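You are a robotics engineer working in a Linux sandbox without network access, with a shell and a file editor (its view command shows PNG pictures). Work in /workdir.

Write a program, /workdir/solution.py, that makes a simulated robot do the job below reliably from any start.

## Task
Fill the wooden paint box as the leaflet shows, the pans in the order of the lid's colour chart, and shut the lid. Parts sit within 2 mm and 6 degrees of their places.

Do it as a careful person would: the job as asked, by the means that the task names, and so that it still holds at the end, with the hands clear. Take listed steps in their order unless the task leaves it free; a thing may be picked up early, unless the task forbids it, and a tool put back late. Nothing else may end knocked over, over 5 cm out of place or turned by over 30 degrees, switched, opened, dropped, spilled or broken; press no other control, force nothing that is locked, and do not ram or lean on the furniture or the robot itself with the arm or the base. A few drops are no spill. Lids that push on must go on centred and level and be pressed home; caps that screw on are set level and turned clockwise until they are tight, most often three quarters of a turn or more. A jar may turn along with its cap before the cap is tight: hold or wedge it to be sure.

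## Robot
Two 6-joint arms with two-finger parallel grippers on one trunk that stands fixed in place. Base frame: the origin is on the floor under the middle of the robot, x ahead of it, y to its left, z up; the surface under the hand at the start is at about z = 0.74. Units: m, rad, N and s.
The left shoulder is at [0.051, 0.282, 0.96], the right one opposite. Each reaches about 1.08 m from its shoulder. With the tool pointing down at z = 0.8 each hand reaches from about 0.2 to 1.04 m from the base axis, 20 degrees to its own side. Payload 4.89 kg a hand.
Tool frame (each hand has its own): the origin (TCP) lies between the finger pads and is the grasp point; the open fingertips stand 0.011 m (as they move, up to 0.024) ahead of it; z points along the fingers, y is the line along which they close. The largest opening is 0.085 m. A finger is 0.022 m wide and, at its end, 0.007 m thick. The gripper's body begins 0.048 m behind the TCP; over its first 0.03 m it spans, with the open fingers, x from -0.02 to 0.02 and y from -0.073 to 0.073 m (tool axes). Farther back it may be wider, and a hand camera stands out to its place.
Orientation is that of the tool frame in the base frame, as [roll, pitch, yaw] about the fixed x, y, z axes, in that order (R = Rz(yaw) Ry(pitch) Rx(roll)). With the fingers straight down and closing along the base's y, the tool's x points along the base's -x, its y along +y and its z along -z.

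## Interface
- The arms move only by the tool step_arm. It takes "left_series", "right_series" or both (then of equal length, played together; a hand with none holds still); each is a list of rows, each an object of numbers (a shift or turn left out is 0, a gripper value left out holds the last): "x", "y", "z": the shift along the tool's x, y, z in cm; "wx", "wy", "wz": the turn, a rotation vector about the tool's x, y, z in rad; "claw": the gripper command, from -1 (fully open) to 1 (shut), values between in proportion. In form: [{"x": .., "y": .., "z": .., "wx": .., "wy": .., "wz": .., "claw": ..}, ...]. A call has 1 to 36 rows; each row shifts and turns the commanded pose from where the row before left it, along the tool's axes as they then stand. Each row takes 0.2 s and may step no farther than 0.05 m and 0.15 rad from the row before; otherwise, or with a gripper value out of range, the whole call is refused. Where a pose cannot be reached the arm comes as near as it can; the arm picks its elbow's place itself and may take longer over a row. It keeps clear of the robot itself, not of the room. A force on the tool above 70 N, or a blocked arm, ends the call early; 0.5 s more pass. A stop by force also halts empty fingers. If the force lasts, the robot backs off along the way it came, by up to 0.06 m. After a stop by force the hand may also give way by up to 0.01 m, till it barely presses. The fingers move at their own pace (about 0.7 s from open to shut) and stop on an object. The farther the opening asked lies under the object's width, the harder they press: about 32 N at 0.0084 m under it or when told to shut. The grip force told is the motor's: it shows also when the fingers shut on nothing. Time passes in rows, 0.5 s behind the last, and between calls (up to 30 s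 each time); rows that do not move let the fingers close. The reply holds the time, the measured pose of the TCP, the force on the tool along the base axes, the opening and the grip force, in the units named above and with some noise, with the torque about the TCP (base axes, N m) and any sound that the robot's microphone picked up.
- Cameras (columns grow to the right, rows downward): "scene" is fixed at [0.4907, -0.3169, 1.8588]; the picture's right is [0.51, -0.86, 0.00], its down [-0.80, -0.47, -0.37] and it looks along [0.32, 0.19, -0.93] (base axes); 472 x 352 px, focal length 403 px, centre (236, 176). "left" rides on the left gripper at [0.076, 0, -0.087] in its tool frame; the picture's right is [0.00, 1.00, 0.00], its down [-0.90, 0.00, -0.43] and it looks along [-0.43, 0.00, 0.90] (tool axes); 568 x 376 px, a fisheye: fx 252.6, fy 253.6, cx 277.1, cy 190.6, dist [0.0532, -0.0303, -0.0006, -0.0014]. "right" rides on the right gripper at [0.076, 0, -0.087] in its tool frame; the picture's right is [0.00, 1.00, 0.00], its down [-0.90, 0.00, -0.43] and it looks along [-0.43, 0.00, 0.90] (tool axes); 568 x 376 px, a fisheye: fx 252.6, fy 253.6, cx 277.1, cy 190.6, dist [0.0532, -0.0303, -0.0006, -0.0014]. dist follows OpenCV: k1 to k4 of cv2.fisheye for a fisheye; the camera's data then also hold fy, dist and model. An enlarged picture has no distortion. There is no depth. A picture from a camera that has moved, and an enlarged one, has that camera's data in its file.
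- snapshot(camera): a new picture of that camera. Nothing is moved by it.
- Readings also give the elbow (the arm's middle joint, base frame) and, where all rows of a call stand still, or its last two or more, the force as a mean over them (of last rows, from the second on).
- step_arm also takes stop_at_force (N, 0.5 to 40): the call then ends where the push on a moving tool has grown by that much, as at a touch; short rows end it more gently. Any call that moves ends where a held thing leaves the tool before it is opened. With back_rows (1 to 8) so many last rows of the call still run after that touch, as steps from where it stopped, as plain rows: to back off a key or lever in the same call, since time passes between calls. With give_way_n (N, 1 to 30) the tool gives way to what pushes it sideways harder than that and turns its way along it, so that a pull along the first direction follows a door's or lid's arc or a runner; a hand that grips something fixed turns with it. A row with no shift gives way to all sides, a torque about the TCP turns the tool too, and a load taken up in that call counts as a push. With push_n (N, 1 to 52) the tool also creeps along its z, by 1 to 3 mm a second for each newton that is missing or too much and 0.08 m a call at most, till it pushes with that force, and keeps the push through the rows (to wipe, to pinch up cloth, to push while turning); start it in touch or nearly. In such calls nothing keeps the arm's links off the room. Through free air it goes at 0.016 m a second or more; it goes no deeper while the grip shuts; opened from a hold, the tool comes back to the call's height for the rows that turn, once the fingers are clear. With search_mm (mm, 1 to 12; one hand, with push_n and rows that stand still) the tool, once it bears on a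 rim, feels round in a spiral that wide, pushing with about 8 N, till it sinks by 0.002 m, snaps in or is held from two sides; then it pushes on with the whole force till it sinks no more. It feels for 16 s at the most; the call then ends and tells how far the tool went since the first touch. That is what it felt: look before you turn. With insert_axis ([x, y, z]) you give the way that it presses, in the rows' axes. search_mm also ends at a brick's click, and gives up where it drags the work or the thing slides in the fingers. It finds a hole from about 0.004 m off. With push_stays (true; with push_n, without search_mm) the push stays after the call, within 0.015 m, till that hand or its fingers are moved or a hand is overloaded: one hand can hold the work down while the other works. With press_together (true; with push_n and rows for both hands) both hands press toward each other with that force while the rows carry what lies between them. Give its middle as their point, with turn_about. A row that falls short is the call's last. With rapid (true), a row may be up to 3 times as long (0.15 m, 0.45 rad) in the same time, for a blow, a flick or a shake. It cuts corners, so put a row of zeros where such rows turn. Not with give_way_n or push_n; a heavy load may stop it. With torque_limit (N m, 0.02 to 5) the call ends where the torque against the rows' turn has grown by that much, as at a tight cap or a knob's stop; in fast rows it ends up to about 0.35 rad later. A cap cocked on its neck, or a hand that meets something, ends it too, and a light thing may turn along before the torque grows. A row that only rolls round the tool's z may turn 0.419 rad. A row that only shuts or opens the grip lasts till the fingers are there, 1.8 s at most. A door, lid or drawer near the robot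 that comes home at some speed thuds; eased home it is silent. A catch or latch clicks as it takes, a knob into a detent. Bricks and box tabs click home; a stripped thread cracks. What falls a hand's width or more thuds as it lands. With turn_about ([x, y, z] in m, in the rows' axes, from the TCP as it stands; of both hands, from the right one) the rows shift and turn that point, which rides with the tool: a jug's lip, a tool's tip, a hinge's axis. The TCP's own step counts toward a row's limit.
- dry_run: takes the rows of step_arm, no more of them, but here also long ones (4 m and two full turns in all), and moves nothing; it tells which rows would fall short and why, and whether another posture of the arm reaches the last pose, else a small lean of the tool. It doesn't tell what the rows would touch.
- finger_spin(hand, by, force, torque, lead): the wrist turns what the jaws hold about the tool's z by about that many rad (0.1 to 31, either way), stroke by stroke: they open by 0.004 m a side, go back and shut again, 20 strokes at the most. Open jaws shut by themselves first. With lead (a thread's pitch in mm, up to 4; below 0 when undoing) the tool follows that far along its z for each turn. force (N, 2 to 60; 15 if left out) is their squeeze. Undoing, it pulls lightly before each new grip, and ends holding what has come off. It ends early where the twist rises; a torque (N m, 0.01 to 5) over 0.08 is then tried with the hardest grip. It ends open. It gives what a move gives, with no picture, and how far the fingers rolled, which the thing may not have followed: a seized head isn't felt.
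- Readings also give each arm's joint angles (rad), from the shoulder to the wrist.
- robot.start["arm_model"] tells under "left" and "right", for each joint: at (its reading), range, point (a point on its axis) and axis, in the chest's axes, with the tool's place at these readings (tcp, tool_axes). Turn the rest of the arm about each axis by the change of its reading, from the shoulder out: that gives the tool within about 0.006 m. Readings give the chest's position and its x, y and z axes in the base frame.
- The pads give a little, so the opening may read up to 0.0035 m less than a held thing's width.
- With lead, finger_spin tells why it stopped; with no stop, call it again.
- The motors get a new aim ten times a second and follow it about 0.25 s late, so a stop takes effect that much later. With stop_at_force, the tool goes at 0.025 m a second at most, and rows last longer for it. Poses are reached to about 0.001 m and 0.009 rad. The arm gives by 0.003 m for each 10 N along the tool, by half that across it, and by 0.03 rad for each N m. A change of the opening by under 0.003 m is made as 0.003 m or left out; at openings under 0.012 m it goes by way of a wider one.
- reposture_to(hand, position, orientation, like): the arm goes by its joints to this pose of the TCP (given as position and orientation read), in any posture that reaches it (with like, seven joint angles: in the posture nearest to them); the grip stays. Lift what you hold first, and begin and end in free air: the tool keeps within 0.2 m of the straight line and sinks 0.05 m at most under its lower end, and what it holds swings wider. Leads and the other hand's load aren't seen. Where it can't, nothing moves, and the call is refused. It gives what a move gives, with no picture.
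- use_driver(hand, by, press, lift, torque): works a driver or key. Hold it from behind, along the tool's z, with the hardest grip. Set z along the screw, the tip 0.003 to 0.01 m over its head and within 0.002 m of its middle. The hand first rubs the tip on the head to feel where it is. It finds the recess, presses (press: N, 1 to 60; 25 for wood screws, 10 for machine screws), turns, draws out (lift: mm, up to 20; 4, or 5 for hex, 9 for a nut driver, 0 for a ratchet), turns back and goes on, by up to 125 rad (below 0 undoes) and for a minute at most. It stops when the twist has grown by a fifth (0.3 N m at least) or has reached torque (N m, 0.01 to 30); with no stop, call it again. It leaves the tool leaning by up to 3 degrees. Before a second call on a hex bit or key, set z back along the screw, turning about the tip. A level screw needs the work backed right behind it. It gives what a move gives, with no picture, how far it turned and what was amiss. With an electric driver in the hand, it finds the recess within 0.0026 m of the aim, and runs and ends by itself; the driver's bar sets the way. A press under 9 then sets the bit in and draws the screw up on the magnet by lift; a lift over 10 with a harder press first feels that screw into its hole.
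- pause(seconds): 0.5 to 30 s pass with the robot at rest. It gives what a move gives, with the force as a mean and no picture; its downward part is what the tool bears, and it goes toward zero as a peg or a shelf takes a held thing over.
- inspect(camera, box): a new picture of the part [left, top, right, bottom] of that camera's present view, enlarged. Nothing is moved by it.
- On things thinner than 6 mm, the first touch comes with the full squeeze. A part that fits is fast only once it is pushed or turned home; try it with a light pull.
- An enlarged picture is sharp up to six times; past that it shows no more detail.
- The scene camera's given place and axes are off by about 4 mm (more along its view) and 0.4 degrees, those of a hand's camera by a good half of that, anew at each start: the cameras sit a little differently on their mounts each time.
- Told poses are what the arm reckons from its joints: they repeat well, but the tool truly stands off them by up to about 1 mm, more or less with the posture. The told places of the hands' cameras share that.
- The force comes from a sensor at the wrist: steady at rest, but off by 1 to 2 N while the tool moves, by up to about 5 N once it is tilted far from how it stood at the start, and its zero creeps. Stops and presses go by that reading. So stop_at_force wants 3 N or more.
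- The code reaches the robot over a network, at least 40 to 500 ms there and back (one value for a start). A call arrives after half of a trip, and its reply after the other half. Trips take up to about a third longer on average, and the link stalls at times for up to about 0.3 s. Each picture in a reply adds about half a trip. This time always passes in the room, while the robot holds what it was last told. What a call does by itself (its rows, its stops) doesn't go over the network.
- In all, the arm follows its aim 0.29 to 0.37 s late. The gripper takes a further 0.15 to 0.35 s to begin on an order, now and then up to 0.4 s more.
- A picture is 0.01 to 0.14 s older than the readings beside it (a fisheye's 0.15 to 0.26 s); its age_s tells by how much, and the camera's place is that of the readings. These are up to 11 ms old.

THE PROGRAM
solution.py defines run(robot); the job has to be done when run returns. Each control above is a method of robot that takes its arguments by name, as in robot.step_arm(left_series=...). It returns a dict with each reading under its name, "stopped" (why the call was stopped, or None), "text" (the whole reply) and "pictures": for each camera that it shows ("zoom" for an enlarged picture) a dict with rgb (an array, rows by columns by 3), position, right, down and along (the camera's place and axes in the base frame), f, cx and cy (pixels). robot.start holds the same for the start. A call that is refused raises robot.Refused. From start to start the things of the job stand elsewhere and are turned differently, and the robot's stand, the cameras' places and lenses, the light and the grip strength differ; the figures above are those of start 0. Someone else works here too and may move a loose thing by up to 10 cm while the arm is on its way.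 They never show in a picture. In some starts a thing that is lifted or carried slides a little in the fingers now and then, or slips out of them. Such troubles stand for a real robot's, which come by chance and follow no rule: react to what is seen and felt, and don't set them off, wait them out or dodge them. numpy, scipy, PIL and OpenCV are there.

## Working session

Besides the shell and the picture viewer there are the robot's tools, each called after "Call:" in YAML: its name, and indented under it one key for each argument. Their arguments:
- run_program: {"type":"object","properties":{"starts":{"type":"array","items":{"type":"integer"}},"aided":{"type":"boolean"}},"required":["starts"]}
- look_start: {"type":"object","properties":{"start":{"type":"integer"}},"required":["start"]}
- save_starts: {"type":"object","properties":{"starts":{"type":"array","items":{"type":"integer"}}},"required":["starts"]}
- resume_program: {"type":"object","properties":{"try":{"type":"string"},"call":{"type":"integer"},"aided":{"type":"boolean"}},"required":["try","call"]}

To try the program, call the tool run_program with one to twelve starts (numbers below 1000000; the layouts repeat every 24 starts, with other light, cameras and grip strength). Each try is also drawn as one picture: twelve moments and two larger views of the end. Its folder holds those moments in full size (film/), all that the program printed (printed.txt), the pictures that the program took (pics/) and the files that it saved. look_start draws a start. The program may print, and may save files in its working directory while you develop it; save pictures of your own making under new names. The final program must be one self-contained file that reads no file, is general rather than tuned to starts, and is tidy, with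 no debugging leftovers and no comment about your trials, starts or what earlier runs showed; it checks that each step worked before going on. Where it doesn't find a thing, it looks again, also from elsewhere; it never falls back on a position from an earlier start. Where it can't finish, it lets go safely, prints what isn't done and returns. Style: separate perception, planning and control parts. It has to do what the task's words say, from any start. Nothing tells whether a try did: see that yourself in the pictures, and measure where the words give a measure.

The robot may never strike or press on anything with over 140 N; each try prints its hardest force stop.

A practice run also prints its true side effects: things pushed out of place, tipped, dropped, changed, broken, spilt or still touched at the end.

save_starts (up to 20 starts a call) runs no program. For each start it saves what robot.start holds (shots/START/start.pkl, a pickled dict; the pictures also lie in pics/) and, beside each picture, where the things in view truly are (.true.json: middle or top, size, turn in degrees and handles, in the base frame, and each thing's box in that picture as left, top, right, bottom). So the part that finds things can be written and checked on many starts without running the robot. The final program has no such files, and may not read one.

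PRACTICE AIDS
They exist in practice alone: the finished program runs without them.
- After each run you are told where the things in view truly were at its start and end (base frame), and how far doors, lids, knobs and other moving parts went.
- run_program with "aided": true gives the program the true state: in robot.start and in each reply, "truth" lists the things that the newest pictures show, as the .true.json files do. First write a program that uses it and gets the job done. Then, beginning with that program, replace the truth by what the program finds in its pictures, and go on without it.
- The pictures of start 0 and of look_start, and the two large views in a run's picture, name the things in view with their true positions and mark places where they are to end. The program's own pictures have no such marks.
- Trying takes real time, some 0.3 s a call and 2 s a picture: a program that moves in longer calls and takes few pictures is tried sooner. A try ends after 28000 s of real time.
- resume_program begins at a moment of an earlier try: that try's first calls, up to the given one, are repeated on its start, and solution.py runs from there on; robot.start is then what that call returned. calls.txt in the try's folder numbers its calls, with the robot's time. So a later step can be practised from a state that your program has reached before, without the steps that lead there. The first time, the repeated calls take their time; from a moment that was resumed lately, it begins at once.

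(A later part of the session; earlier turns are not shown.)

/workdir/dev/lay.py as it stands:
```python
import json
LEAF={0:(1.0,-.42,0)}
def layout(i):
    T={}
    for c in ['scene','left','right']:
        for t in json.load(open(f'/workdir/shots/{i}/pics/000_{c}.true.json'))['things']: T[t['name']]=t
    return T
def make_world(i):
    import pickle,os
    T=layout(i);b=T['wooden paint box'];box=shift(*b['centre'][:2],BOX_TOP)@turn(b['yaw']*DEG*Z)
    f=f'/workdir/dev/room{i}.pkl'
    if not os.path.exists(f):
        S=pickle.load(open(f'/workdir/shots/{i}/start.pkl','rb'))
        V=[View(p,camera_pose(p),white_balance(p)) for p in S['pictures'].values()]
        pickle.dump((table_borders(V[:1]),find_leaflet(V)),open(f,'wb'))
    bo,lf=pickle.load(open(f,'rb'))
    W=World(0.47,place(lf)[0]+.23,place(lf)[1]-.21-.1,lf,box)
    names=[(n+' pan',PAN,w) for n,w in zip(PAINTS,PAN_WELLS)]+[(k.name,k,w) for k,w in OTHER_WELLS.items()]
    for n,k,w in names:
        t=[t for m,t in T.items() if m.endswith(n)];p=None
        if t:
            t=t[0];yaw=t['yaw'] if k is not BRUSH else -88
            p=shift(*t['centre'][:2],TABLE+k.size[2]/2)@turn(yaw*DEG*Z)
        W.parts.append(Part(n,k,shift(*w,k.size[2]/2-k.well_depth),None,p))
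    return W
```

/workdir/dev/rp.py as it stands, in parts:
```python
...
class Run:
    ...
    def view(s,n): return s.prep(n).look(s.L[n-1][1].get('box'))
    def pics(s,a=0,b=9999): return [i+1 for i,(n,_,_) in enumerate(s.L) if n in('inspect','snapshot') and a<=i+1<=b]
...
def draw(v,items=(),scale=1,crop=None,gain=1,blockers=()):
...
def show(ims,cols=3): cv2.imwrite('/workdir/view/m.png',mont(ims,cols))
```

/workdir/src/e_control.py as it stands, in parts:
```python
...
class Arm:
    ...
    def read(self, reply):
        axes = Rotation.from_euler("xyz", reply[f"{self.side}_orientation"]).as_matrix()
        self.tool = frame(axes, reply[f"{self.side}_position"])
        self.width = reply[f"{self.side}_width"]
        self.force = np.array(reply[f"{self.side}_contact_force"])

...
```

Call:
run_program:
  starts: [8,16,17,20,2,5]
  aided: true

```text
start 8: the program ran to its end; ended at 242 s after 89 calls; force stops 0; side effects: none; picture: runs/013_start8/film.png
truly, at the start (base frame, m): wooden paint box middle [0.845, -0.084, 0.751], turned 10.0 degrees; large green pan middle [0.614, 0.166, 0.748], turned -21.0 degrees; large red pan middle [0.569, -0.118, 0.748], turned 158.0 degrees; large blue pan middle [0.737, 0.09, 0.748], turned -84.0 degrees; large yellow pan middle [0.563, 0.249, 0.748], turned 129.0 degrees; large black pan middle [0.555, 0.033, 0.748], turned -176.0 degrees; large pink pan middle [0.886, 0.169, 0.748], turned 32.0 degrees; large brown pan middle [0.711, -0.305, 0.748], turned 60.0 degrees; large teal pan middle [0.657, -0.423, 0.748], turned -152.0 degrees; large orange pan middle [0.61, -0.359, 0.748], turned -45.0 degrees; large purple pan middle [0.647, -0.071, 0.748], turned 29.0 degrees;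 steel water cup middle [0.725, -0.232, 0.751], turned -158.0 degrees; white wax block middle [0.824, 0.197, 0.747], turned 35.0 degrees; travel brush middle [0.813, -0.327, 0.747], turned 172.0 degrees; paint box lid middle [0.821, 0.059, 0.824], turned to 125.0 degrees (shut 0.0, open 125.0)
truly, at the end (base frame, m): wooden paint box middle [0.845, -0.084, 0.751], turned 10.0 degrees; large green pan middle [0.614, 0.166, 0.748], turned -21.0 degrees; large red pan middle [0.569, -0.118, 0.748], turned 158.0 degrees; large blue pan middle [0.737, 0.09, 0.748], turned -84.0 degrees; large yellow pan middle [0.747, -0.052, 0.763], turned -170.0 degrees; large black pan middle [0.555, 0.033, 0.748], turned -176.0 degrees; large pink pan middle [0.886, 0.169, 0.748], turned 32.0 degrees; large brown pan middle [0.711, -0.305, 0.748], turned 60.0 degrees; large teal pan middle [0.657, -0.423, 0.748], turned -152.0 degrees; large orange pan middle [0.714, -0.114, 0.759], turned -119.0 degrees; large purple pan middle [0.647, -0.071, 0.748], turned 29.0 degrees; steel water cup middle [0.725, -0.232, 0.751], turned -158.0 degrees; white wax block middle [0.824, 0.197, 0.747], turned 35.0 degrees; travel brush middle [0.813, -0.327, 0.747], turned 172.0 degrees; paint box leaflet middle [1.02, -0.539, 0.873], turned -92.0 degrees; paint box lid middle [0.821, 0.059, 0.824], turned to 125.0 degrees (shut 0.0, open 125.0)
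truly, parts that move: paint box lid turns from 0 (shut) to 125 (open) degrees: 125 at the start, 82.2 to 125 on the way, 125 at the end
[51] Trying again: a part slipped out of the fingers.
[90] untimeError: debug abort

cpu 59s sim 242s calls 90

start 16: the program ran to its end; ended at 240 s after 82 calls; force stops 0; side effects: none; picture: runs/013_start16/film.png
truly, at the start (base frame, m): wooden paint box middle [0.915, 0.128, 0.751], turned -1.0 degrees; large green pan middle [0.735, 0.36, 0.748], turned -63.0 degrees; large red pan middle [0.488, 0.237, 0.748], turned -21.0 degrees; large blue pan middle [0.726, 0.157, 0.748], turned -104.0 degrees; large yellow pan middle [0.746, -0.04, 0.748], turned 92.0 degrees; large black pan middle [0.74, 0.435, 0.748], turned -132.0 degrees; large pink pan middle [0.747, 0.063, 0.748], turned -69.0 degrees; large brown pan middle [0.768, -0.103, 0.748], turned -166.0 degrees; large teal pan middle [0.619, 0.059, 0.748], turned -148.0 degrees; large orange pan middle [0.76, -0.26, 0.748], turned -65.0 degrees; large purple pan middle [0.689, -0.137, 0.748], turned 169.0 degrees; steel water cup middle [0.588, -0.131, 0.751], turned -94.0 degrees; white wax block middle [0.68, 0.291, 0.747], turned 125.0 degrees; travel brush middle [0.849, -0.12, 0.747], turned 151.0 degrees; paint box lid middle [0.918, 0.272, 0.824], turned to 125.0 degrees (shut 0.0, open 125.0)
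truly, at the end (base frame, m): wooden paint box middle [0.915, 0.128, 0.751], turned -1.0 degrees; large green pan middle [0.735, 0.36, 0.748], turned -63.0 degrees; large red pan middle [0.488, 0.237, 0.748], turned -21.0 degrees; large blue pan middle [0.726, 0.157, 0.748], turned -104.0 degrees; large yellow pan middle [0.824, 0.178, 0.763], turned -1.0 degrees; large black pan middle [0.74, 0.435, 0.748], turned -132.0 degrees; large pink pan middle [0.747, 0.063, 0.748], turned -69.0 degrees; large brown pan middle [0.768, -0.103, 0.748], turned -166.0 degrees; large teal pan middle [0.619, 0.059, 0.748], turned -148.0 degrees; large orange pan middle [0.815, -0.018, 0.748], turned -49.0 degrees; large purple pan middle [0.689, -0.137, 0.748], turned 169.0 degrees; steel water cup middle [0.588, -0.131, 0.751], turned -94.0 degrees; white wax block middle [0.68, 0.291, 0.747], turned 125.0 degrees; travel brush middle [0.849, -0.12, 0.747], turned 151.0 degrees; paint box lid middle [0.918, 0.272, 0.824], turned to 125.0 degrees (shut 0.0, open 125.0)
truly, parts that move: paint box lid turns from 0 (shut) to 125 (open) degrees: 125 at the start, 125 to 125 on the way, 125 at the end
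[32] Trying again: the yellow pan isn't where it was.
[83] untimeError: debug abort

cpu 76s sim 240s calls 83

start 17: the program ran to its end; ended at 193 s after 65 calls; force stops 0; side effects: none; picture: runs/013_start17/film.png
truly, at the start (base frame, m): wooden paint box middle [0.872, -0.135, 0.751], turned 15.0 degrees; large green pan middle [0.748, 0.251, 0.748], turned 40.0 degrees; large red pan middle [0.534, 0.004, 0.748], turned -25.0 degrees; large blue pan middle [0.62, 0.12, 0.748], turned 37.0 degrees; large yellow pan middle [0.685, 0.243, 0.748], turned -47.0 degrees; large black pan middle [0.608, 0.043, 0.748], turned 10.0 degrees; large pink pan middle [0.826, 0.19, 0.748], turned -14.0 degrees; large brown pan middle [0.697, 0.027, 0.748], turned -174.0 degrees; large teal pan middle [0.767, -0.359, 0.748], turned -167.0 degrees; large orange pan middle [0.696, -0.371, 0.748], turned -48.0 degrees; large purple pan middle [0.731, -0.289, 0.748], turned 165.0 degrees; steel water cup middle [0.691, -0.213, 0.751], turned 171.0 degrees; white wax block middle [0.58, -0.133, 0.747], turned -5.0 degrees; travel brush middle [0.827, -0.401, 0.747], turned 143.0 degrees; paint box lid middle [0.835, 0.005, 0.824], turned to 125.0 degrees (shut 0.0, open 125.0)
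truly, at the end (base frame, m): wooden paint box middle [0.872, -0.135, 0.751], turned 15.0 degrees; large green pan middle [0.748, 0.251, 0.748], turned 40.0 degrees; large red pan middle [0.534, 0.004, 0.748], turned -25.0 degrees; large blue pan middle [0.62, 0.12, 0.748], turned 37.0 degrees; large yellow pan middle [0.69, -0.138, 0.753], turned -167.0 degrees; large black pan middle [0.608, 0.043, 0.748], turned 10.0 degrees; large pink pan middle [0.826, 0.19, 0.748], turned -14.0 degrees; large brown pan middle [0.697, 0.027, 0.748], turned -174.0 degrees; large teal pan middle [0.767, -0.359, 0.748], turned -167.0 degrees; large orange pan middle [0.696, -0.371, 0.748], turned -48.0 degrees; large purple pan middle [0.731, -0.289, 0.748], turned 165.0 degrees; steel water cup middle [0.691, -0.213, 0.751], turned 171.0 degrees; white wax block middle [0.58, -0.133, 0.747], turned -5.0 degrees; travel brush middle [0.827, -0.401, 0.747], turned 143.0 degrees
truly, parts that move: paint box lid turns from 0 (shut) to 125 (open) degrees: 125 at the start, 81.8 to 125 on the way, 125 at the end
[66] untimeError: debug abort

cpu 60s sim 193s calls 66

start 20: the program ran to its end; ended at 404 s after 125 calls; force stops 0; side effects: none; picture: runs/013_start20/film.png
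truly, at the start (base frame, m): wooden paint box middle [0.81, -0.02, 0.751], turned -90.0 degrees; large green pan middle [0.654, 0.152, 0.748], turned -115.0 degrees; large red pan middle [0.842, 0.3, 0.748], turned 81.0 degrees; large blue pan middle [0.651, 0.016, 0.748], turned 174.0 degrees; large yellow pan middle [0.766, 0.141, 0.748], turned 173.0 degrees; large black pan middle [0.62, -0.119, 0.748], turned -124.0 degrees; large pink pan middle [0.874, 0.223, 0.748], turned 163.0 degrees; large brown pan middle [0.686, -0.276, 0.748], turned 89.0 degrees; large teal pan middle [0.757, -0.277, 0.748], turned 5.0 degrees; large orange pan middle [0.826, -0.299, 0.748], turned 85.0 degrees; large purple pan middle [0.93, -0.264, 0.748], turned -6.0 degrees; steel water cup middle [0.699, -0.185, 0.751], turned -148.0 degrees; white wax block middle [0.845, 0.155, 0.747], turned -120.0 degrees; travel brush middle [0.877, -0.255, 0.747], turned 158.0 degrees; paint box leaflet middle [1.092, -0.333, 0.873], turned -82.0 degrees
truly, at the end (base frame, m): wooden paint box middle [0.81, -0.02, 0.751], turned -90.0 degrees; large green pan middle [0.654, 0.152, 0.748], turned -115.0 degrees; large red pan middle [0.842, 0.3, 0.748], turned 81.0 degrees; large blue pan middle [0.651, 0.016, 0.748], turned 174.0 degrees; large yellow pan middle [0.858, 0.072, 0.763], turned 90.0 degrees; large black pan middle [0.62, -0.119, 0.748], turned -124.0 degrees; large pink pan middle [0.874, 0.223, 0.748], turned 163.0 degrees; large brown pan middle [0.686, -0.276, 0.748], turned 89.0 degrees; large teal pan middle [0.757, -0.277, 0.748], turned 5.0 degrees; large orange pan middle [0.858, 0.037, 0.768], turned 121.0 degrees; large purple pan middle [0.93, -0.264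, 0.748], turned -6.0 degrees; steel water cup middle [0.699, -0.185, 0.751], turned -148.0 degrees; white wax block middle [0.845, 0.155, 0.747], turned -120.0 degrees; travel brush middle [0.877, -0.255, 0.747], turned 158.0 degrees
truly, parts that move: paint box lid turns from 0 (shut) to 125 (open) degrees: 125 at the start, 81.6 to 125 on the way, 125 at the end
[126] untimeError: debug abort

cpu 97s sim 404s calls 126

start 2: the program ran to its end; ended at 517 s after 197 calls; force stops 0; side effects: none; picture: runs/013_start2/film.png
truly, at the start (base frame, m): wooden paint box middle [0.88, -0.119, 0.751], turned -16.0 degrees; large green pan middle [0.822, 0.097, 0.748], turned -105.0 degrees; large red pan middle [0.693, -0.249, 0.748], turned 57.0 degrees; large blue pan middle [0.638, 0.201, 0.748], turned -119.0 degrees; large yellow pan middle [0.715, 0.221, 0.748], turned 152.0 degrees; large black pan middle [0.661, -0.034, 0.748], turned -149.0 degrees; large pink pan middle [0.657, 0.119, 0.748], turned 138.0 degrees; large brown pan middle [0.611, -0.274, 0.748], turned -47.0 degrees; large teal pan middle [0.635, -0.198, 0.748], turned -167.0 degrees; large orange pan middle [0.689, -0.318, 0.748], turned -79.0 degrees; large purple pan middle [0.577, -0.363, 0.748], turned -12.0 degrees; steel water cup middle [0.77, -0.414, 0.751], turned -163.0 degrees; white wax block middle [0.917, 0.12, 0.747], turned 39.0 degrees; travel brush middle [0.861, -0.403, 0.747], turned 151.0 degrees; paint box lid middle [0.92, 0.02, 0.824], turned to 125.0 degrees (shut 0.0, open 125.0)
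truly, at the end (base frame, m): wooden paint box middle [0.88, -0.119, 0.751], turned -16.0 degrees; large green pan middle [0.822, 0.097, 0.748], turned -105.0 degrees; large red pan middle [0.864, -0.064, 0.763], turned -16.0 degrees; large blue pan middle [0.638, 0.201, 0.748], turned -119.0 degrees; large yellow pan middle [0.805, -0.047, 0.763], turned 164.0 degrees; large black pan middle [0.661, -0.034, 0.748], turned -149.0 degrees; large pink pan middle [0.894, -0.073, 0.763], turned 164.0 degrees; large brown pan middle [0.611, -0.274, 0.748], turned -47.0 degrees; large teal pan middle [0.635, -0.198, 0.748], turned -167.0 degrees; large orange pan middle [0.835, -0.056, 0.763], turned 165.0 degrees; large purple pan middle [0.942, -0.077, 0.77], turned -113.0 degrees; steel water cup middle [0.77, -0.414, 0.751], turned -163.0 degrees; white wax block middle [0.917, 0.12, 0.747], turned 39.0 degrees; travel brush middle [0.861, -0.403, 0.747], turned 151.0 degrees; paint box leaflet middle [1.011, -0.524, 0.873], turned -91.0 degrees; paint box lid middle [0.92, 0.02, 0.824], turned to 125.0 degrees (shut 0.0, open 125.0)
truly, parts that move: paint box lid turns from 0 (shut) to 125 (open) degrees: 125 at the start, 82.1 to 125 on the way, 125 at the end
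[198] untimeError: debug abort

cpu 140s sim 517s calls 198

start 5: the program ran to its end; ended at 614 s after 229 calls; force stops 0; side effects: none; picture: runs/013_start5/film.png
truly, at the start (base frame, m): wooden paint box middle [0.772, 0.032, 0.751], turned -92.0 degrees; large green pan middle [0.804, 0.349, 0.748], turned 61.0 degrees; large red pan middle [0.756, 0.19, 0.748], turned -24.0 degrees; large blue pan middle [0.794, 0.281, 0.748], turned 36.0 degrees; large yellow pan middle [0.842, 0.201, 0.748], turned 47.0 degrees; large black pan middle [0.551, 0.34, 0.748], turned 31.0 degrees; large pink pan middle [0.702, 0.246, 0.748], turned -103.0 degrees; large brown pan middle [0.614, 0.043, 0.748], turned 53.0 degrees; large teal pan middle [0.656, -0.345, 0.748], turned 177.0 degrees; large orange pan middle [0.692, -0.156, 0.748], turned 109.0 degrees; large purple pan middle [0.778, -0.131, 0.748], turned -2.0 degrees; steel water cup middle [0.751, -0.218, 0.751], turned -80.0 degrees; white wax block middle [0.71, 0.397, 0.747], turned 148.0 degrees; travel brush middle [0.924, -0.138, 0.747], turned 151.0 degrees; paint box lid middle [0.917, 0.026, 0.824], turned to 125.0 degrees (shut 0.0, open 125.0)
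truly, at the end (base frame, m): wooden paint box middle [0.763, 0.027, 0.751], turned -90.0 degrees; large green pan middle [0.767, 0.162, 0.759], turned -39.0 degrees; large red pan middle [0.812, 0.057, 0.763], turned -90.0 degrees; large blue pan middle [0.749, 0.118, 0.763], turned -91.0 degrees; large yellow pan middle [0.812, 0.119, 0.763], turned -91.0 degrees; large black pan middle [0.551, 0.34, 0.748], turned 31.0 degrees; large pink pan middle [0.812, 0.026, 0.763], turned 90.0 degrees; large brown pan middle [0.614, 0.043, 0.748], turned 53.0 degrees; large teal pan middle [0.749, 0.087, 0.763], turned -90.0 degrees; large orange pan middle [0.812, 0.087, 0.763], turned 90.0 degrees; large purple pan middle [0.811, -0.006, 0.763], turned 90.0 degrees; steel water cup middle [0.751, -0.218, 0.751], turned -80.0 degrees; white wax block middle [0.71, 0.397, 0.747], turned 148.0 degrees; travel brush middle [0.924, -0.138, 0.747], turned 151.0 degrees
truly, parts that move: paint box lid turns from 0 (shut) to 125 (open) degrees: 125 at the start, 125 to 125 on the way, 125 at the end
[69] Trying again: a part slipped out of the fingers.
[211] Trying again: the green pan isn't where it was.
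[215] Trying again: the green pan isn't where it was.
[219] Trying again: the green pan isn't where it was.
[225] Trying again: the green pan isn't where it was.
[229] Giving up: a step failed time and again.
[230] Not done: the green pan isn't in its place; the brown pan isn't in its place; the black pan isn't in its place; the wax block isn't in its place; the water cup isn't in its place; the brush isn't in its place; the lid isn't shut.
cpu 161s sim 614s calls 230
```

```bash
cd /workdir && for r in runs/013_*; do echo == $r; grep -E "DROP|PRINT|find_fallen|SEARCH|\] search|STOP|heard" $r/trace.txt | cut -c1-200; done
```

```text
== runs/013_start16
[32 75s] PRINT Trying again: the yellow pan isn't where it was.
[32 75s] SEARCH yellow pan [ 0.745 -0.041  0.748]
[34 78s] search 813.3,21.8,748.0@93.3
[56 126s] DROP orange pan from [-92. -69.  54.] to (array([ -98., -147.,  -14.]), 'abs', [0.815, -0.018, 0.748], 'yaw', -49.0, 'tilt', 180)
[56 126s] PRINT Trying again: dropped.
[57 128s] SEARCH orange pan [0.822 0.06  0.816]
[63 147s] find_fallen  None
[83 240s] PRINT untimeError: debug abort
== runs/013_start17
[39 90s] DROP yellow pan from [-92.  48.  54.] to (array([-176.,   45.,   -9.]), 'abs', [0.69, -0.138, 0.753], 'yaw', -167.0, 'tilt', 90)
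[39 90s] PRINT Trying again: dropped.
[40 92s] SEARCH yellow pan [ 0.726 -0.125  0.816]
[46 110s] find_fallen  None
[66 193s] PRINT untimeError: debug abort
== runs/013_start2
[53 112s] DROP orange pan from [-88. -64.  53.] to (array([-194., -267.,  -14.]), 'abs', [0.621, -0.323, 0.748], 'yaw', -82.0, 'tilt', 0)
[53 112s] PRINT Trying again: dropped.
[54 113s] SEARCH orange pan [ 0.778 -0.157  0.815]
[56 115s] search 620.1,-323.4,748.0@98.6
[65 136s] DROP orange pan from [-79.   6.  54.] to (array([-97., -38.,   8.]), 'abs', [0.777, -0.129, 0.77], 'yaw', -166.0, 'tilt', 0)
[65 136s] PRINT Trying again: dropped.
[66 138s] SEARCH orange pan [ 0.806 -0.091  0.816]
[72 154s] find_fallen sup 0.97 1.00 max 1.00 776.9,-129.0,769.8@14.2 tilt 1
[72 154s] search 776.9,-129.0,769.8@14.2
[81 186s] DROP orange pan from [-75.  13.  68.] to (array([-86., -11.,   7.]), 'abs', [0.794, -0.106, 0.769], 'yaw', 180.0, 'tilt', 7)
[81 186s] PRINT Trying again: dropped.
[82 188s] SEARCH orange pan [ 0.811 -0.085  0.83 ]
[88 204s] find_fallen sup 0.96 0.96 max 0.96 793.9,-106.9,769.2@-0.0 tilt 9
[88 204s] search 793.9,-106.9,769.2@-0.0
[112 273s] DROP red pan from [-51.   7.  54.] to (array([-38.,   1.,   8.]), 'abs', [0.844, -0.108, 0.77], 'yaw', -72.0, 'tilt', 0)
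[112 273s] PRINT Trying again: dropped.
[113 274s] SEARCH red pan [ 0.833 -0.098  0.816]
[119 288s] find_fallen sup 0.96 0.97 max 0.99 844.1,-108.7,769.7@108.1 tilt 1
[119 288s] search 844.1,-108.7,769.7@108.1
[129 326s] DROP red pan from [-35.  24.  72.] to (array([-35.,  18.,   8.]), 'abs', [0.851, -0.092, 0.77], 'yaw', -52.0, 'tilt', 0)
[129 326s] PRINT Trying again: dropped.
[130 329s] SEARCH red pan [ 0.854 -0.086  0.834]
[136 343s] find_fallen sup 1.00 1.00 max 1.00 850.5,-92.6,769.8@128.4 tilt 1
[136 343s] search 850.5,-92.6,769.8@128.4
[171 426s] DROP purple pan from [15. 29. 55.] to (array([48., 57.,  8.]), 'abs', [0.942, -0.077, 0.77], 'yaw', -113.0, 'tilt', 180)
[171 426s] PRINT Trying again: dropped.
[172 428s] SEARCH purple pan [ 0.884 -0.11   0.817]
[178 445s] find_fallen  None
[198 517s] PRINT untimeError: debug abort
== runs/013_start20
[39 98s] DROP yellow pan from [-130.   -2.   54.] to (array([-163.,  -29.,  -14.]), 'abs', [0.781, 0.141, 0.748], 'yaw', 108.0, 'tilt', 0)
[39 98s] PRINT Trying again: dropped.
[40 101s] SEARCH yellow pan [0.809 0.108 0.816]
[42 103s] search 780.6,140.0,748.0@108.3
[65 159s] DROP orange pan from [-58.  48.  55.] to (array([-8., 42.,  8.]), 'abs', [0.852, -0.013, 0.77], 'yaw', 89.0, 'tilt', 0)
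[65 159s] PRINT Trying again: dropped.
[66 162s] SEARCH orange pan [ 0.853 -0.012  0.817]
[72 182s] find_fallen sup 0.97 0.98 max 1.00 852.2,-13.5,770.5@88.3 tilt 1
[72 182s] search 852.2,-13.5,770.5@88.3
[82 222s] DROP orange pan from [-64.  48.  55.] to (array([-41.,  46.,   8.]), 'abs', [0.856, 0.02, 0.77], 'yaw', 84.0, 'tilt', 0)
[82 222s] PRINT Trying again: dropped.
[83 225s] SEARCH orange pan [0.856 0.012 0.84 ]
[89 245s] find_fallen sup 0.90 0.90 max 0.93 856.0,19.5,770.5@83.4 tilt 2
[89 245s] search 856.0,19.5,770.5@83.4
[99 286s] DROP orange pan from [-63.  48.  54.] to (array([-58.,  48.,   6.]), 'abs', [0.858, 0.037, 0.768], 'yaw', 105.0, 'tilt', 90)
[99 286s] PRINT Trying again: dropped.
[100 289s] SEARCH orange pan [0.859 0.023 0.853]
[106 308s] find_fallen  None
[126 404s] PRINT untimeError: debug abort
== runs/013_start5
[30 37s] SEARCH brush [0.93  0.024 0.762]
[32 70s] search 927.8,-138.1,747.0@-94.4
[43 101s] STOP row 8 (left hand): the force on the tool changed by as much
[56 138s] DROP orange pan from [ 1. 17. 54.] to (array([18., 10.,  8.]), 'abs', [0.779, 0.013, 0.77], 'yaw', 97.0, 'tilt', 0)
[56 138s] PRINT Trying again: dropped.
[57 139s] SEARCH orange pan [0.787 0.029 0.816]
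[63 154s] find_fallen sup 0.98 0.98 max 0.99 777.8,12.6,768.9@96.8 tilt 1
[63 154s] search 777.8,12.6,768.9@96.8
[69 180s] STOP row 8 (left hand): the held thing left the tool; the comman
[69 180s] PRINT Trying again: a part slipped out of the fingers.
[70 181s] SEARCH orange pan [0.778 0.013 0.811]
[76 200s] find_fallen sup 0.96 0.91 max 0.96 771.0,11.9,768.8@96.0 tilt 1
[76 200s] search 771.0,11.9,768.8@96.0
[86 236s] DROP orange pan from [-58.  48.  55.] to (array([-33.,  43.,   7.]), 'abs', [0.813, 0.063, 0.769], 'yaw', 77.0, 'tilt', 15)
[86 236s] PRINT Trying again: dropped.
[87 238s] SEARCH orange pan [0.8   0.054 0.831]
[93 256s] find_fallen sup 0.96 0.96 max 0.96 812.9,62.9,767.3@77.3 tilt 14
[93 256s] search 812.9,62.9,767.3@77.3
[102 290s] DROP orange pan from [-58.  48.  57.] to (array([-62.,  49.,   1.]), 'abs', [0.82, 0.092, 0.763], 'yaw', 90.0, 'tilt', 0)
[102 290s] PRINT Trying again: dropped.
[103 292s] SEARCH orange pan [0.821 0.066 0.834]
[110 310s] find_fallen sup 0.88 0.91 max 0.92 819.2,91.0,762.6@90.0 tilt 3
[110 310s] search 819.2,91.0,762.6@90.0
[132 363s] DROP pink pan from [-97.  -6.  53.] to (array([-110.,  -22.,    8.]), 'abs', [0.75, 0.141, 0.77], 'yaw', 172.0, 'tilt', 0)
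[132 363s] PRINT Trying again: dropped.
[133 365s] SEARCH pink pan [0.765 0.128 0.815]
[139 383s] find_fallen sup 1.00 1.00 max 1.00 749.0,140.7,768.8@172.2 tilt 1
[139 383s] search 749.0,140.7,768.8@172.2
[149 416s] STOP row 9 (left hand): the force on the tool changed by as much
[150 423s] STOP row 3 (left hand): it sank and bears again, or is held from
[178 480s] STOP row 8 (left hand): the force on the tool changed by as much
[179 488s] STOP row 3 (left hand): it sank and bears again, or is held from
[206 541s] DROP green pan from [-107.    0.   54.] to (array([-135.,    4.,   -3.]), 'abs', [0.767, 0.162, 0.759], 'yaw', -39.0, 'tilt', 35)
[206 541s] PRINT Trying again: dropped.
[207 542s] SEARCH green pan [0.763 0.134 0.816]
[209 545s] search 769.8,159.7,748.0@141.5
[211 554s] PRINT Trying again: the green pan isn't where it was.
[211 554s] SEARCH green pan [0.77  0.16  0.748]
[213 557s] search 765.5,162.6,748.0@134.3
[215 562s] PRINT Trying again: the green pan isn't where it was.
[215 562s] SEARCH green pan [0.765 0.163 0.748]
[217 565s] search 765.8,162.4,748.0@135.0
[219 574s] PRINT Trying again: the green pan isn't where it was.
[219 574s] SEARCH green pan [0.766 0.162 0.748]
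[223 585s] search 762.8,163.2,748.0@130.0
[225 597s] PRINT Trying again: the green pan isn't where it was.
[225 597s] SEARCH green pan [0.763 0.163 0.748]
[229 608s] search 763.1,163.3,748.0@130.2
[229 608s] PRINT Giving up: a step failed time and again.
[230 614s] PRINT Not done: the green pan isn't in its place; the brown pan isn't in its place; the black pan isn't in its place; the wax block isn't in its place; the water cup isn't in its place; the
== runs/013_start8
[51 114s] STOP row 5 (right hand): the held thing left the tool; the comma
[51 114s] PRINT Trying again: a part slipped out of the fingers.
[52 115s] SEARCH orange pan [ 0.632 -0.318  0.815]
[54 118s] search 635.1,-315.8,748.0@141.1
[63 141s] DROP orange pan from [-105.   -8.   54.] to (array([-135.,   -7.,   -3.]), 'abs', [0.714, -0.114, 0.759], 'yaw', -119.0, 'tilt', 90)
[63 141s] PRINT Trying again: dropped.
[64 143s] SEARCH orange pan [ 0.744 -0.11   0.816]
[70 161s] find_fallen  None
[90 242s] PRINT untimeError: debug abort
```

```bash
cd /workdir && grep -H "left the tool" runs/*/trace.txt | cut -c1-110; sed -n 315,345p src/c_perception.py; cat > /tmp/a.py <<'E'
exec(open('/workdir/dev/rp.py').read())
ims=[]
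for name,n,c in [('013_start16',63,[0.815,-0.018,0.748]),('013_start17',46,[0.69,-0.138,0.753]),('013_start2',178,[0.942,-0.077,0.77]),('013_start20',106,[0.858,0.037,0.768]),('013_start8',70,[0.714,-0.114,0.759])]:
    R=Run(name)
    for k in R.pics(n-5,n):
        v=R.view(k); ims.append(draw(v,[],3,(np.array(c),400,280)))
show(ims,3)
E
python3 /tmp/a.py
```

```text
runs/009_start5/trace.txt:[186 342s] STOP stopped in row 8 (left hand): the held thing left the tool; the comm
runs/009_start5/trace.txt:[186 342s] PRINT Trying again: the left arm was stopped: stopped in row 8 (left hand
runs/010_start2/trace.txt:[90 170s] STOP stopped in row 4 (right hand): the held thing left the tool; the comm
runs/010_start2/trace.txt:[90 170s] PRINT Trying again: the right arm was stopped: stopped in row 4 (right han
runs/011_start1/trace.txt:[47 124s] STOP row 5 (left hand): the held thing left the tool; the comman
runs/011_start3/trace.txt:[39 88s] STOP row 23 (left hand): the held thing left the tool; the comma
runs/011_start3/trace.txt:[132 300s] STOP row 30 (left hand): the held thing left the tool; the comma
runs/011_start4/trace.txt:[302 798s] STOP row 7 (right hand): the held thing left the tool; the comma
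runs/012_start12/trace.txt:[218 496s] STOP row 7 (right hand): the held thing left the tool; the comma
runs/012_start19/trace.txt:[213 497s] STOP row 14 (right hand): the held thing left the tool; the comm
runs/013_start5/trace.txt:[69 180s] STOP row 8 (left hand): the held thing left the tool; the comman
runs/013_start8/trace.txt:[51 114s] STOP row 5 (right hand): the held thing left the tool; the comma
        along_x, along_y = np.gradient(smooth)
        slope = -(along_x + 1j * along_y)
        faint = 0.025 * (cv2.blur(self.channels["light"], (15, 15)) + 20)
        ways = slope / np.hypot(np.abs(slope), faint) * self.seen
        return ways if signed else ways * slope / (np.abs(slope) + 1e-6)

    def scores(self, group, angles):
        """For each angle, how many of the edges' points match around each cell."""
        signed = group.form == "step"
        spectrum = fft.fft2(self.directions(group.channel, signed).astype(np.complex64))
        spots, ways = (column[:, 0] + 1j * column[:, 1] for column in (group.points / self.cell, group.darker))
        for spin in np.exp(1j * angles):
            stencil, cells = np.zeros(self.seen.shape, np.complex64), np.round(spots * spin)
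            np.add.at(stencil, (cells.real.astype(int), cells.imag.astype(int)), (ways * spin) ** (1 if signed else 2))
            yield fft.ifft2(spectrum * fft.fft2(stencil).conj()).real

    def matches(self, groups, period, least, most):
        """The scores and poses of the edges' best matches on the plane, at most so many."""
        radii = length(np.vstack([group.points[:, :2] for group in groups])) / self.cell
        angles = np.linspace(0, period, max(1, round(period * radii.max() / 2.5)), endpoint=False)
        best, best_angle = np.zeros((2, *self.seen.shape), np.float32)
        for angle, *scores in zip(angles, *(self.scores(group, angles) for group in groups)):
            score = sum(scores) / len(radii)
            best_angle[score > best] = angle
            best = np.maximum(best, score)
        rows, columns = np.nonzero((best >= cv2.dilate(best, np.ones((9, 9)))) & (best > least))
        cells = sorted(zip(rows, columns), key=lambda cell: -best[cell])[:most]
        return [(best[cell], frame(self.plane[:3, :3], self.points[cell]) @ turn(best_angle[cell] * Z))
                for cell in cells]
```

View /workdir/view/m.png

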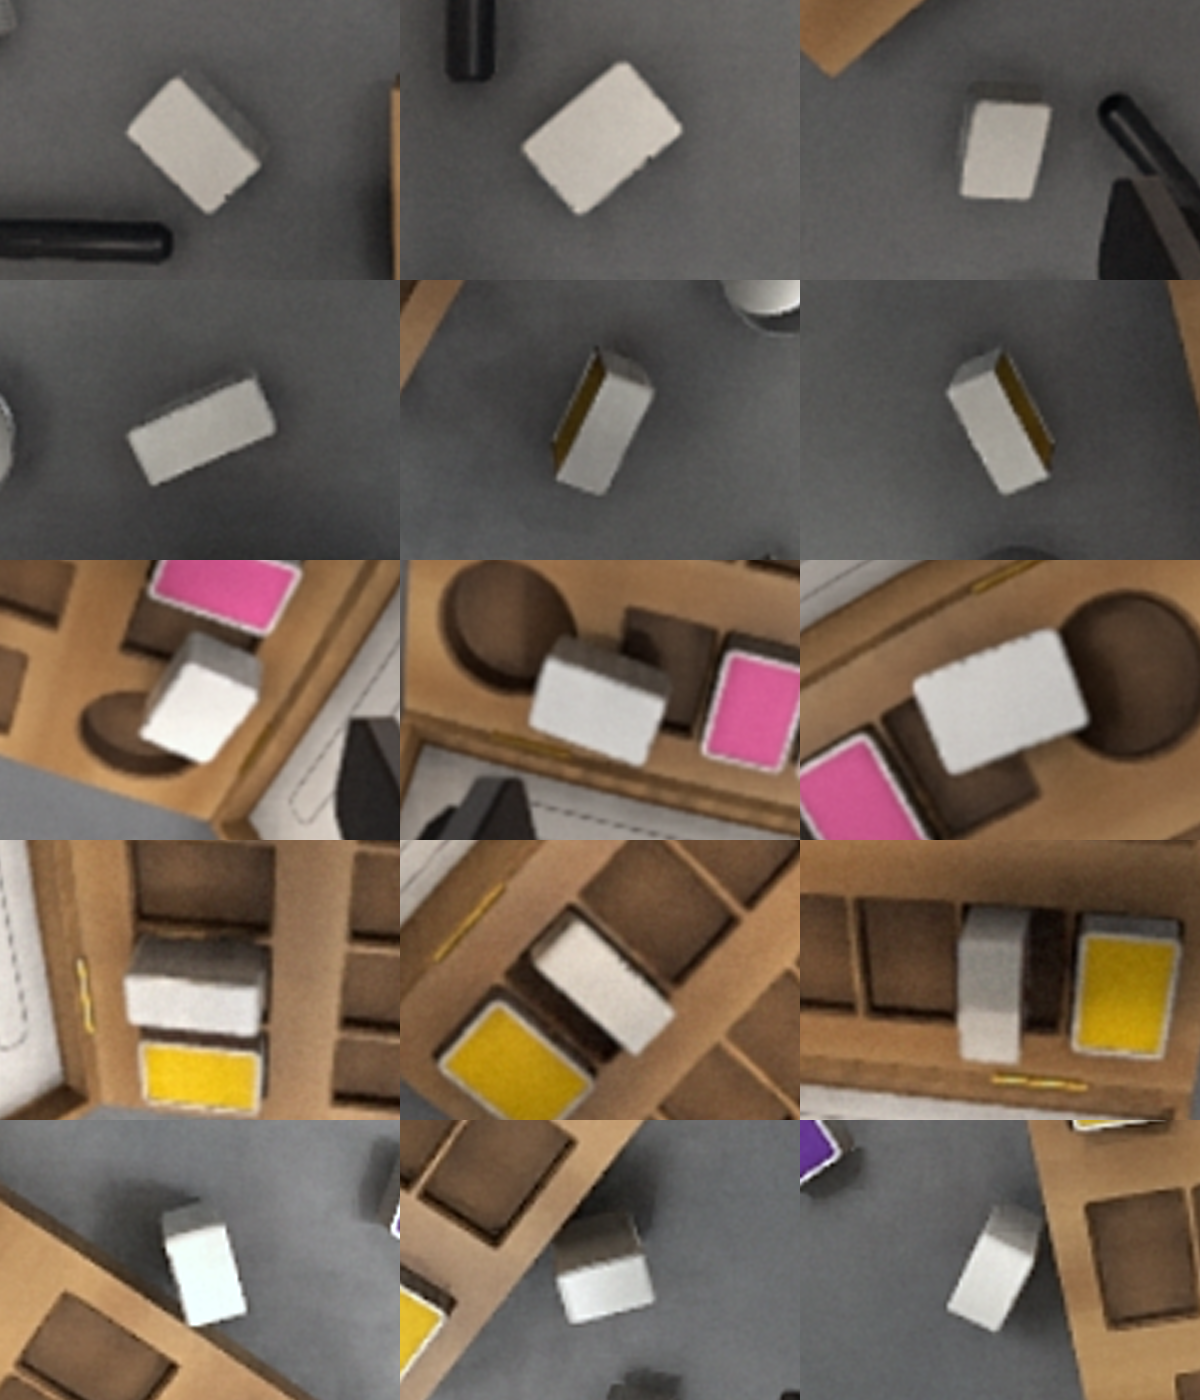

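```bash
cd /workdir && cat dev/ed.py && cat dev/calls.py && python3 dev/calls.py runs/013_start2 46 54; cp -r src /tmp/src_013; sed -n 1,60p dev/t2.py
```

```text
class Ed:
    def __init__(s,p): s.p='/workdir/'+p; s.s=open(s.p).read()
    def __enter__(s): return s
    def __exit__(s,t,*a):
        if t is None: open(s.p,'w').write(s.s)
    def rep(s,a,b,n=1):
        assert s.s.count(a)>=1 and (n==0 or s.s.count(a)==n),(s.s.count(a),a)
        s.s=s.s.replace(a,b)
    def span(s,a,b,new):
        i=s.s.index(a); j=s.s.index(b,i+1) if b else len(s.s)
        s.s=s.s[:i]+new+s.s[j:]
import pickle,sys,numpy as np
from scipy.spatial.transform import Rotation
np.set_printoptions(precision=1,suppress=True,linewidth=200)
L=pickle.load(open(sys.argv[1]+'/log.pkl','rb'));a,b=int(sys.argv[2]),int(sys.argv[3]);last=L[0][2]
def pose(r,h):
    T=np.eye(4);T[:3,:3]=Rotation.from_euler('xyz',r[h+'_orientation']).as_matrix();T[:3,3]=r[h+'_position'];return T
for i,(n,k,r) in enumerate(L):
    if a<=i+1<=b:
        if n=='step_arm':
            h='left' if 'left_series' in k else 'right';T=pose(last,h)
            for row in k[h+'_series']:
                S=np.eye(4);S[:3,3]=[row.get(c,0)/100 for c in 'xyz'];S[:3,:3]=Rotation.from_rotvec([row.get('w'+c,0) for c in 'xyz']).as_matrix();T=T@S
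            M=pose(r,h)
            print(i+1,r['t'],h[0],len(k[h+'_series']),{x:y for x,y in k.items() if 'series' not in x},'at',M[:3,3]*1000,'err',(M[:3,3]-T[:3,3])*1000,np.degrees(Rotation.from_matrix(M[:3,:3]@T[:3,:3].T).as_rotvec()),'F',r[h+'_contact_force'],'w',r[h+'_width'],r[h+'_grasp_force'],(r['stopped'] or '')[11:18])
        else: print(i+1,n)
    if n=='step_arm': last=r
46 inspect
47 101.0 r 5 {} at [ 688.7 -317.9  792. ] err [0.2 0.2 1. ] [ 0.1 -0.3  0.3] F [0.1, 0.0, 0.6] w 0.0504 0.0 
48 103.2 r 7 {'stop_at_force': 5} at [ 688.2 -318.7  770.5] err [-0.2 -0.6 -0.5] [-0.3 -0.  -0.2] F [0.2, 0.2, 0.8] w 0.0504 0.0 
49 104.5 r 1 {} at [ 688.2 -318.6  770.6] err [0.  0.1 0.1] [0. 0. 0.] F [0.5, 0.2, 0.8] w 0.0239 0.0 
50 106.7 r 7 {} at [ 688.4 -318.   814.7] err [-0.   0.1 -0.3] [ 0.1  0.3 -0.2] F [0.1, 0.0, 0.0] w 0.0244 0.1 
51 109.9 r 12 {} at [ 800.7 -115.8  816.2] err [-0.2  0.5  0.5] [-0.3 -0.3 -0. ] F [0.1, -0.2, 0.1] w 0.03 0.0 
52 pause
53 snapshot
54 113.0 r 1 {} at [ 800.7 -115.9  816.3] err [ 0.  -0.1  0.1] [ 0.1 -0.  -0.1] F [0.0, -0.2, 0.2] w 0.0 28.1 
import time,sys
for f in 'a_common b_shapes c_perception d_planning'.split(): exec(open(f'/workdir/src/{f}.py').read())
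exec(open('/workdir/dev/lay.py').read())
def tl(g): return round(np.arccos(-g.tool[2,2])/DEG)
for i in map(int,sys.argv[1:]):
    t=time.time();W=make_world(i);out=[];at={s:parked(s) for s in SIDES}
    def go(side,goal,w,load=None,wo=None):
        o=[s for s in SIDES if s!=side][0]
        if not np.allclose(at[o],parked(o)):
            if Space(W,o).route(at[o],parked(o),.05) is None: out.append('!PARK')
            at[o]=parked(o)
        r=Space(W,side,wo).route(at[side],goal,w,load);at[side]=goal
        if r is None: out.append('!ROUTE'+('L' if load else ''))
        elif load and max(place(p)[2] for p in r)>.9: out.append('^')
    def do(p,tr):
        tool=p.pose@tr.grasp.tool;go(tr.side,approach(tool)[0],tr.grasp.opening);at[tr.side]=lift(tool,p.kind,p.pose)[-1]
        tg=tr.spot if tr.spot is not None else W.box@tr.seat
        go(tr.side,descent(tg@tr.grasp.tool,p.kind.size[2])[0],tr.grasp.width,part_block(p.kind,inverse(tr.grasp.tool)),p)
        p.pose=tg;p.seated=tr.spot is None
        if tr.spot is not None or tr.cost>3: out.append(('F:' if tr.spot is not None else '')+p.name[:4]+tr.side[0].upper()+str(tl(tr.grasp))+f'w{tr.grasp.width*1000:.0f}c{tr.cost:.0f}')
    def lid(a):
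        if a==W.lid: return
        s=next(plan_swings(W,a),None)
        if s is None: out.append('!LID');return
        go(s.side,s.tools[0],s.widths[0]);at[s.side]=s.tools[-1];W.lid=a;out.append(f'LID{a/DEG:.0f}{s.side[0]}{np.arccos(-s.tools[0][2,2])/DEG:.0f}')
    for p in W.parts:
        a=LID_OPEN if p.pose is None else lid_for(W,p)
        if a and a!=LID_OPEN: lid(a);do(p,plan_transfer(W,p))
    lid(LID_OPEN)
    for p in W.parts:
        if p.pose is None: p.seated=True;continue
        for k in range(2):
            tr=plan_transfer(W,p)
            if tr is None: out.append('!!'+p.name);break
            do(p,tr)
            if p.seated:break
    lid(0)
    print(i,' '.join(out),round(time.time()-t),flush=True)
```

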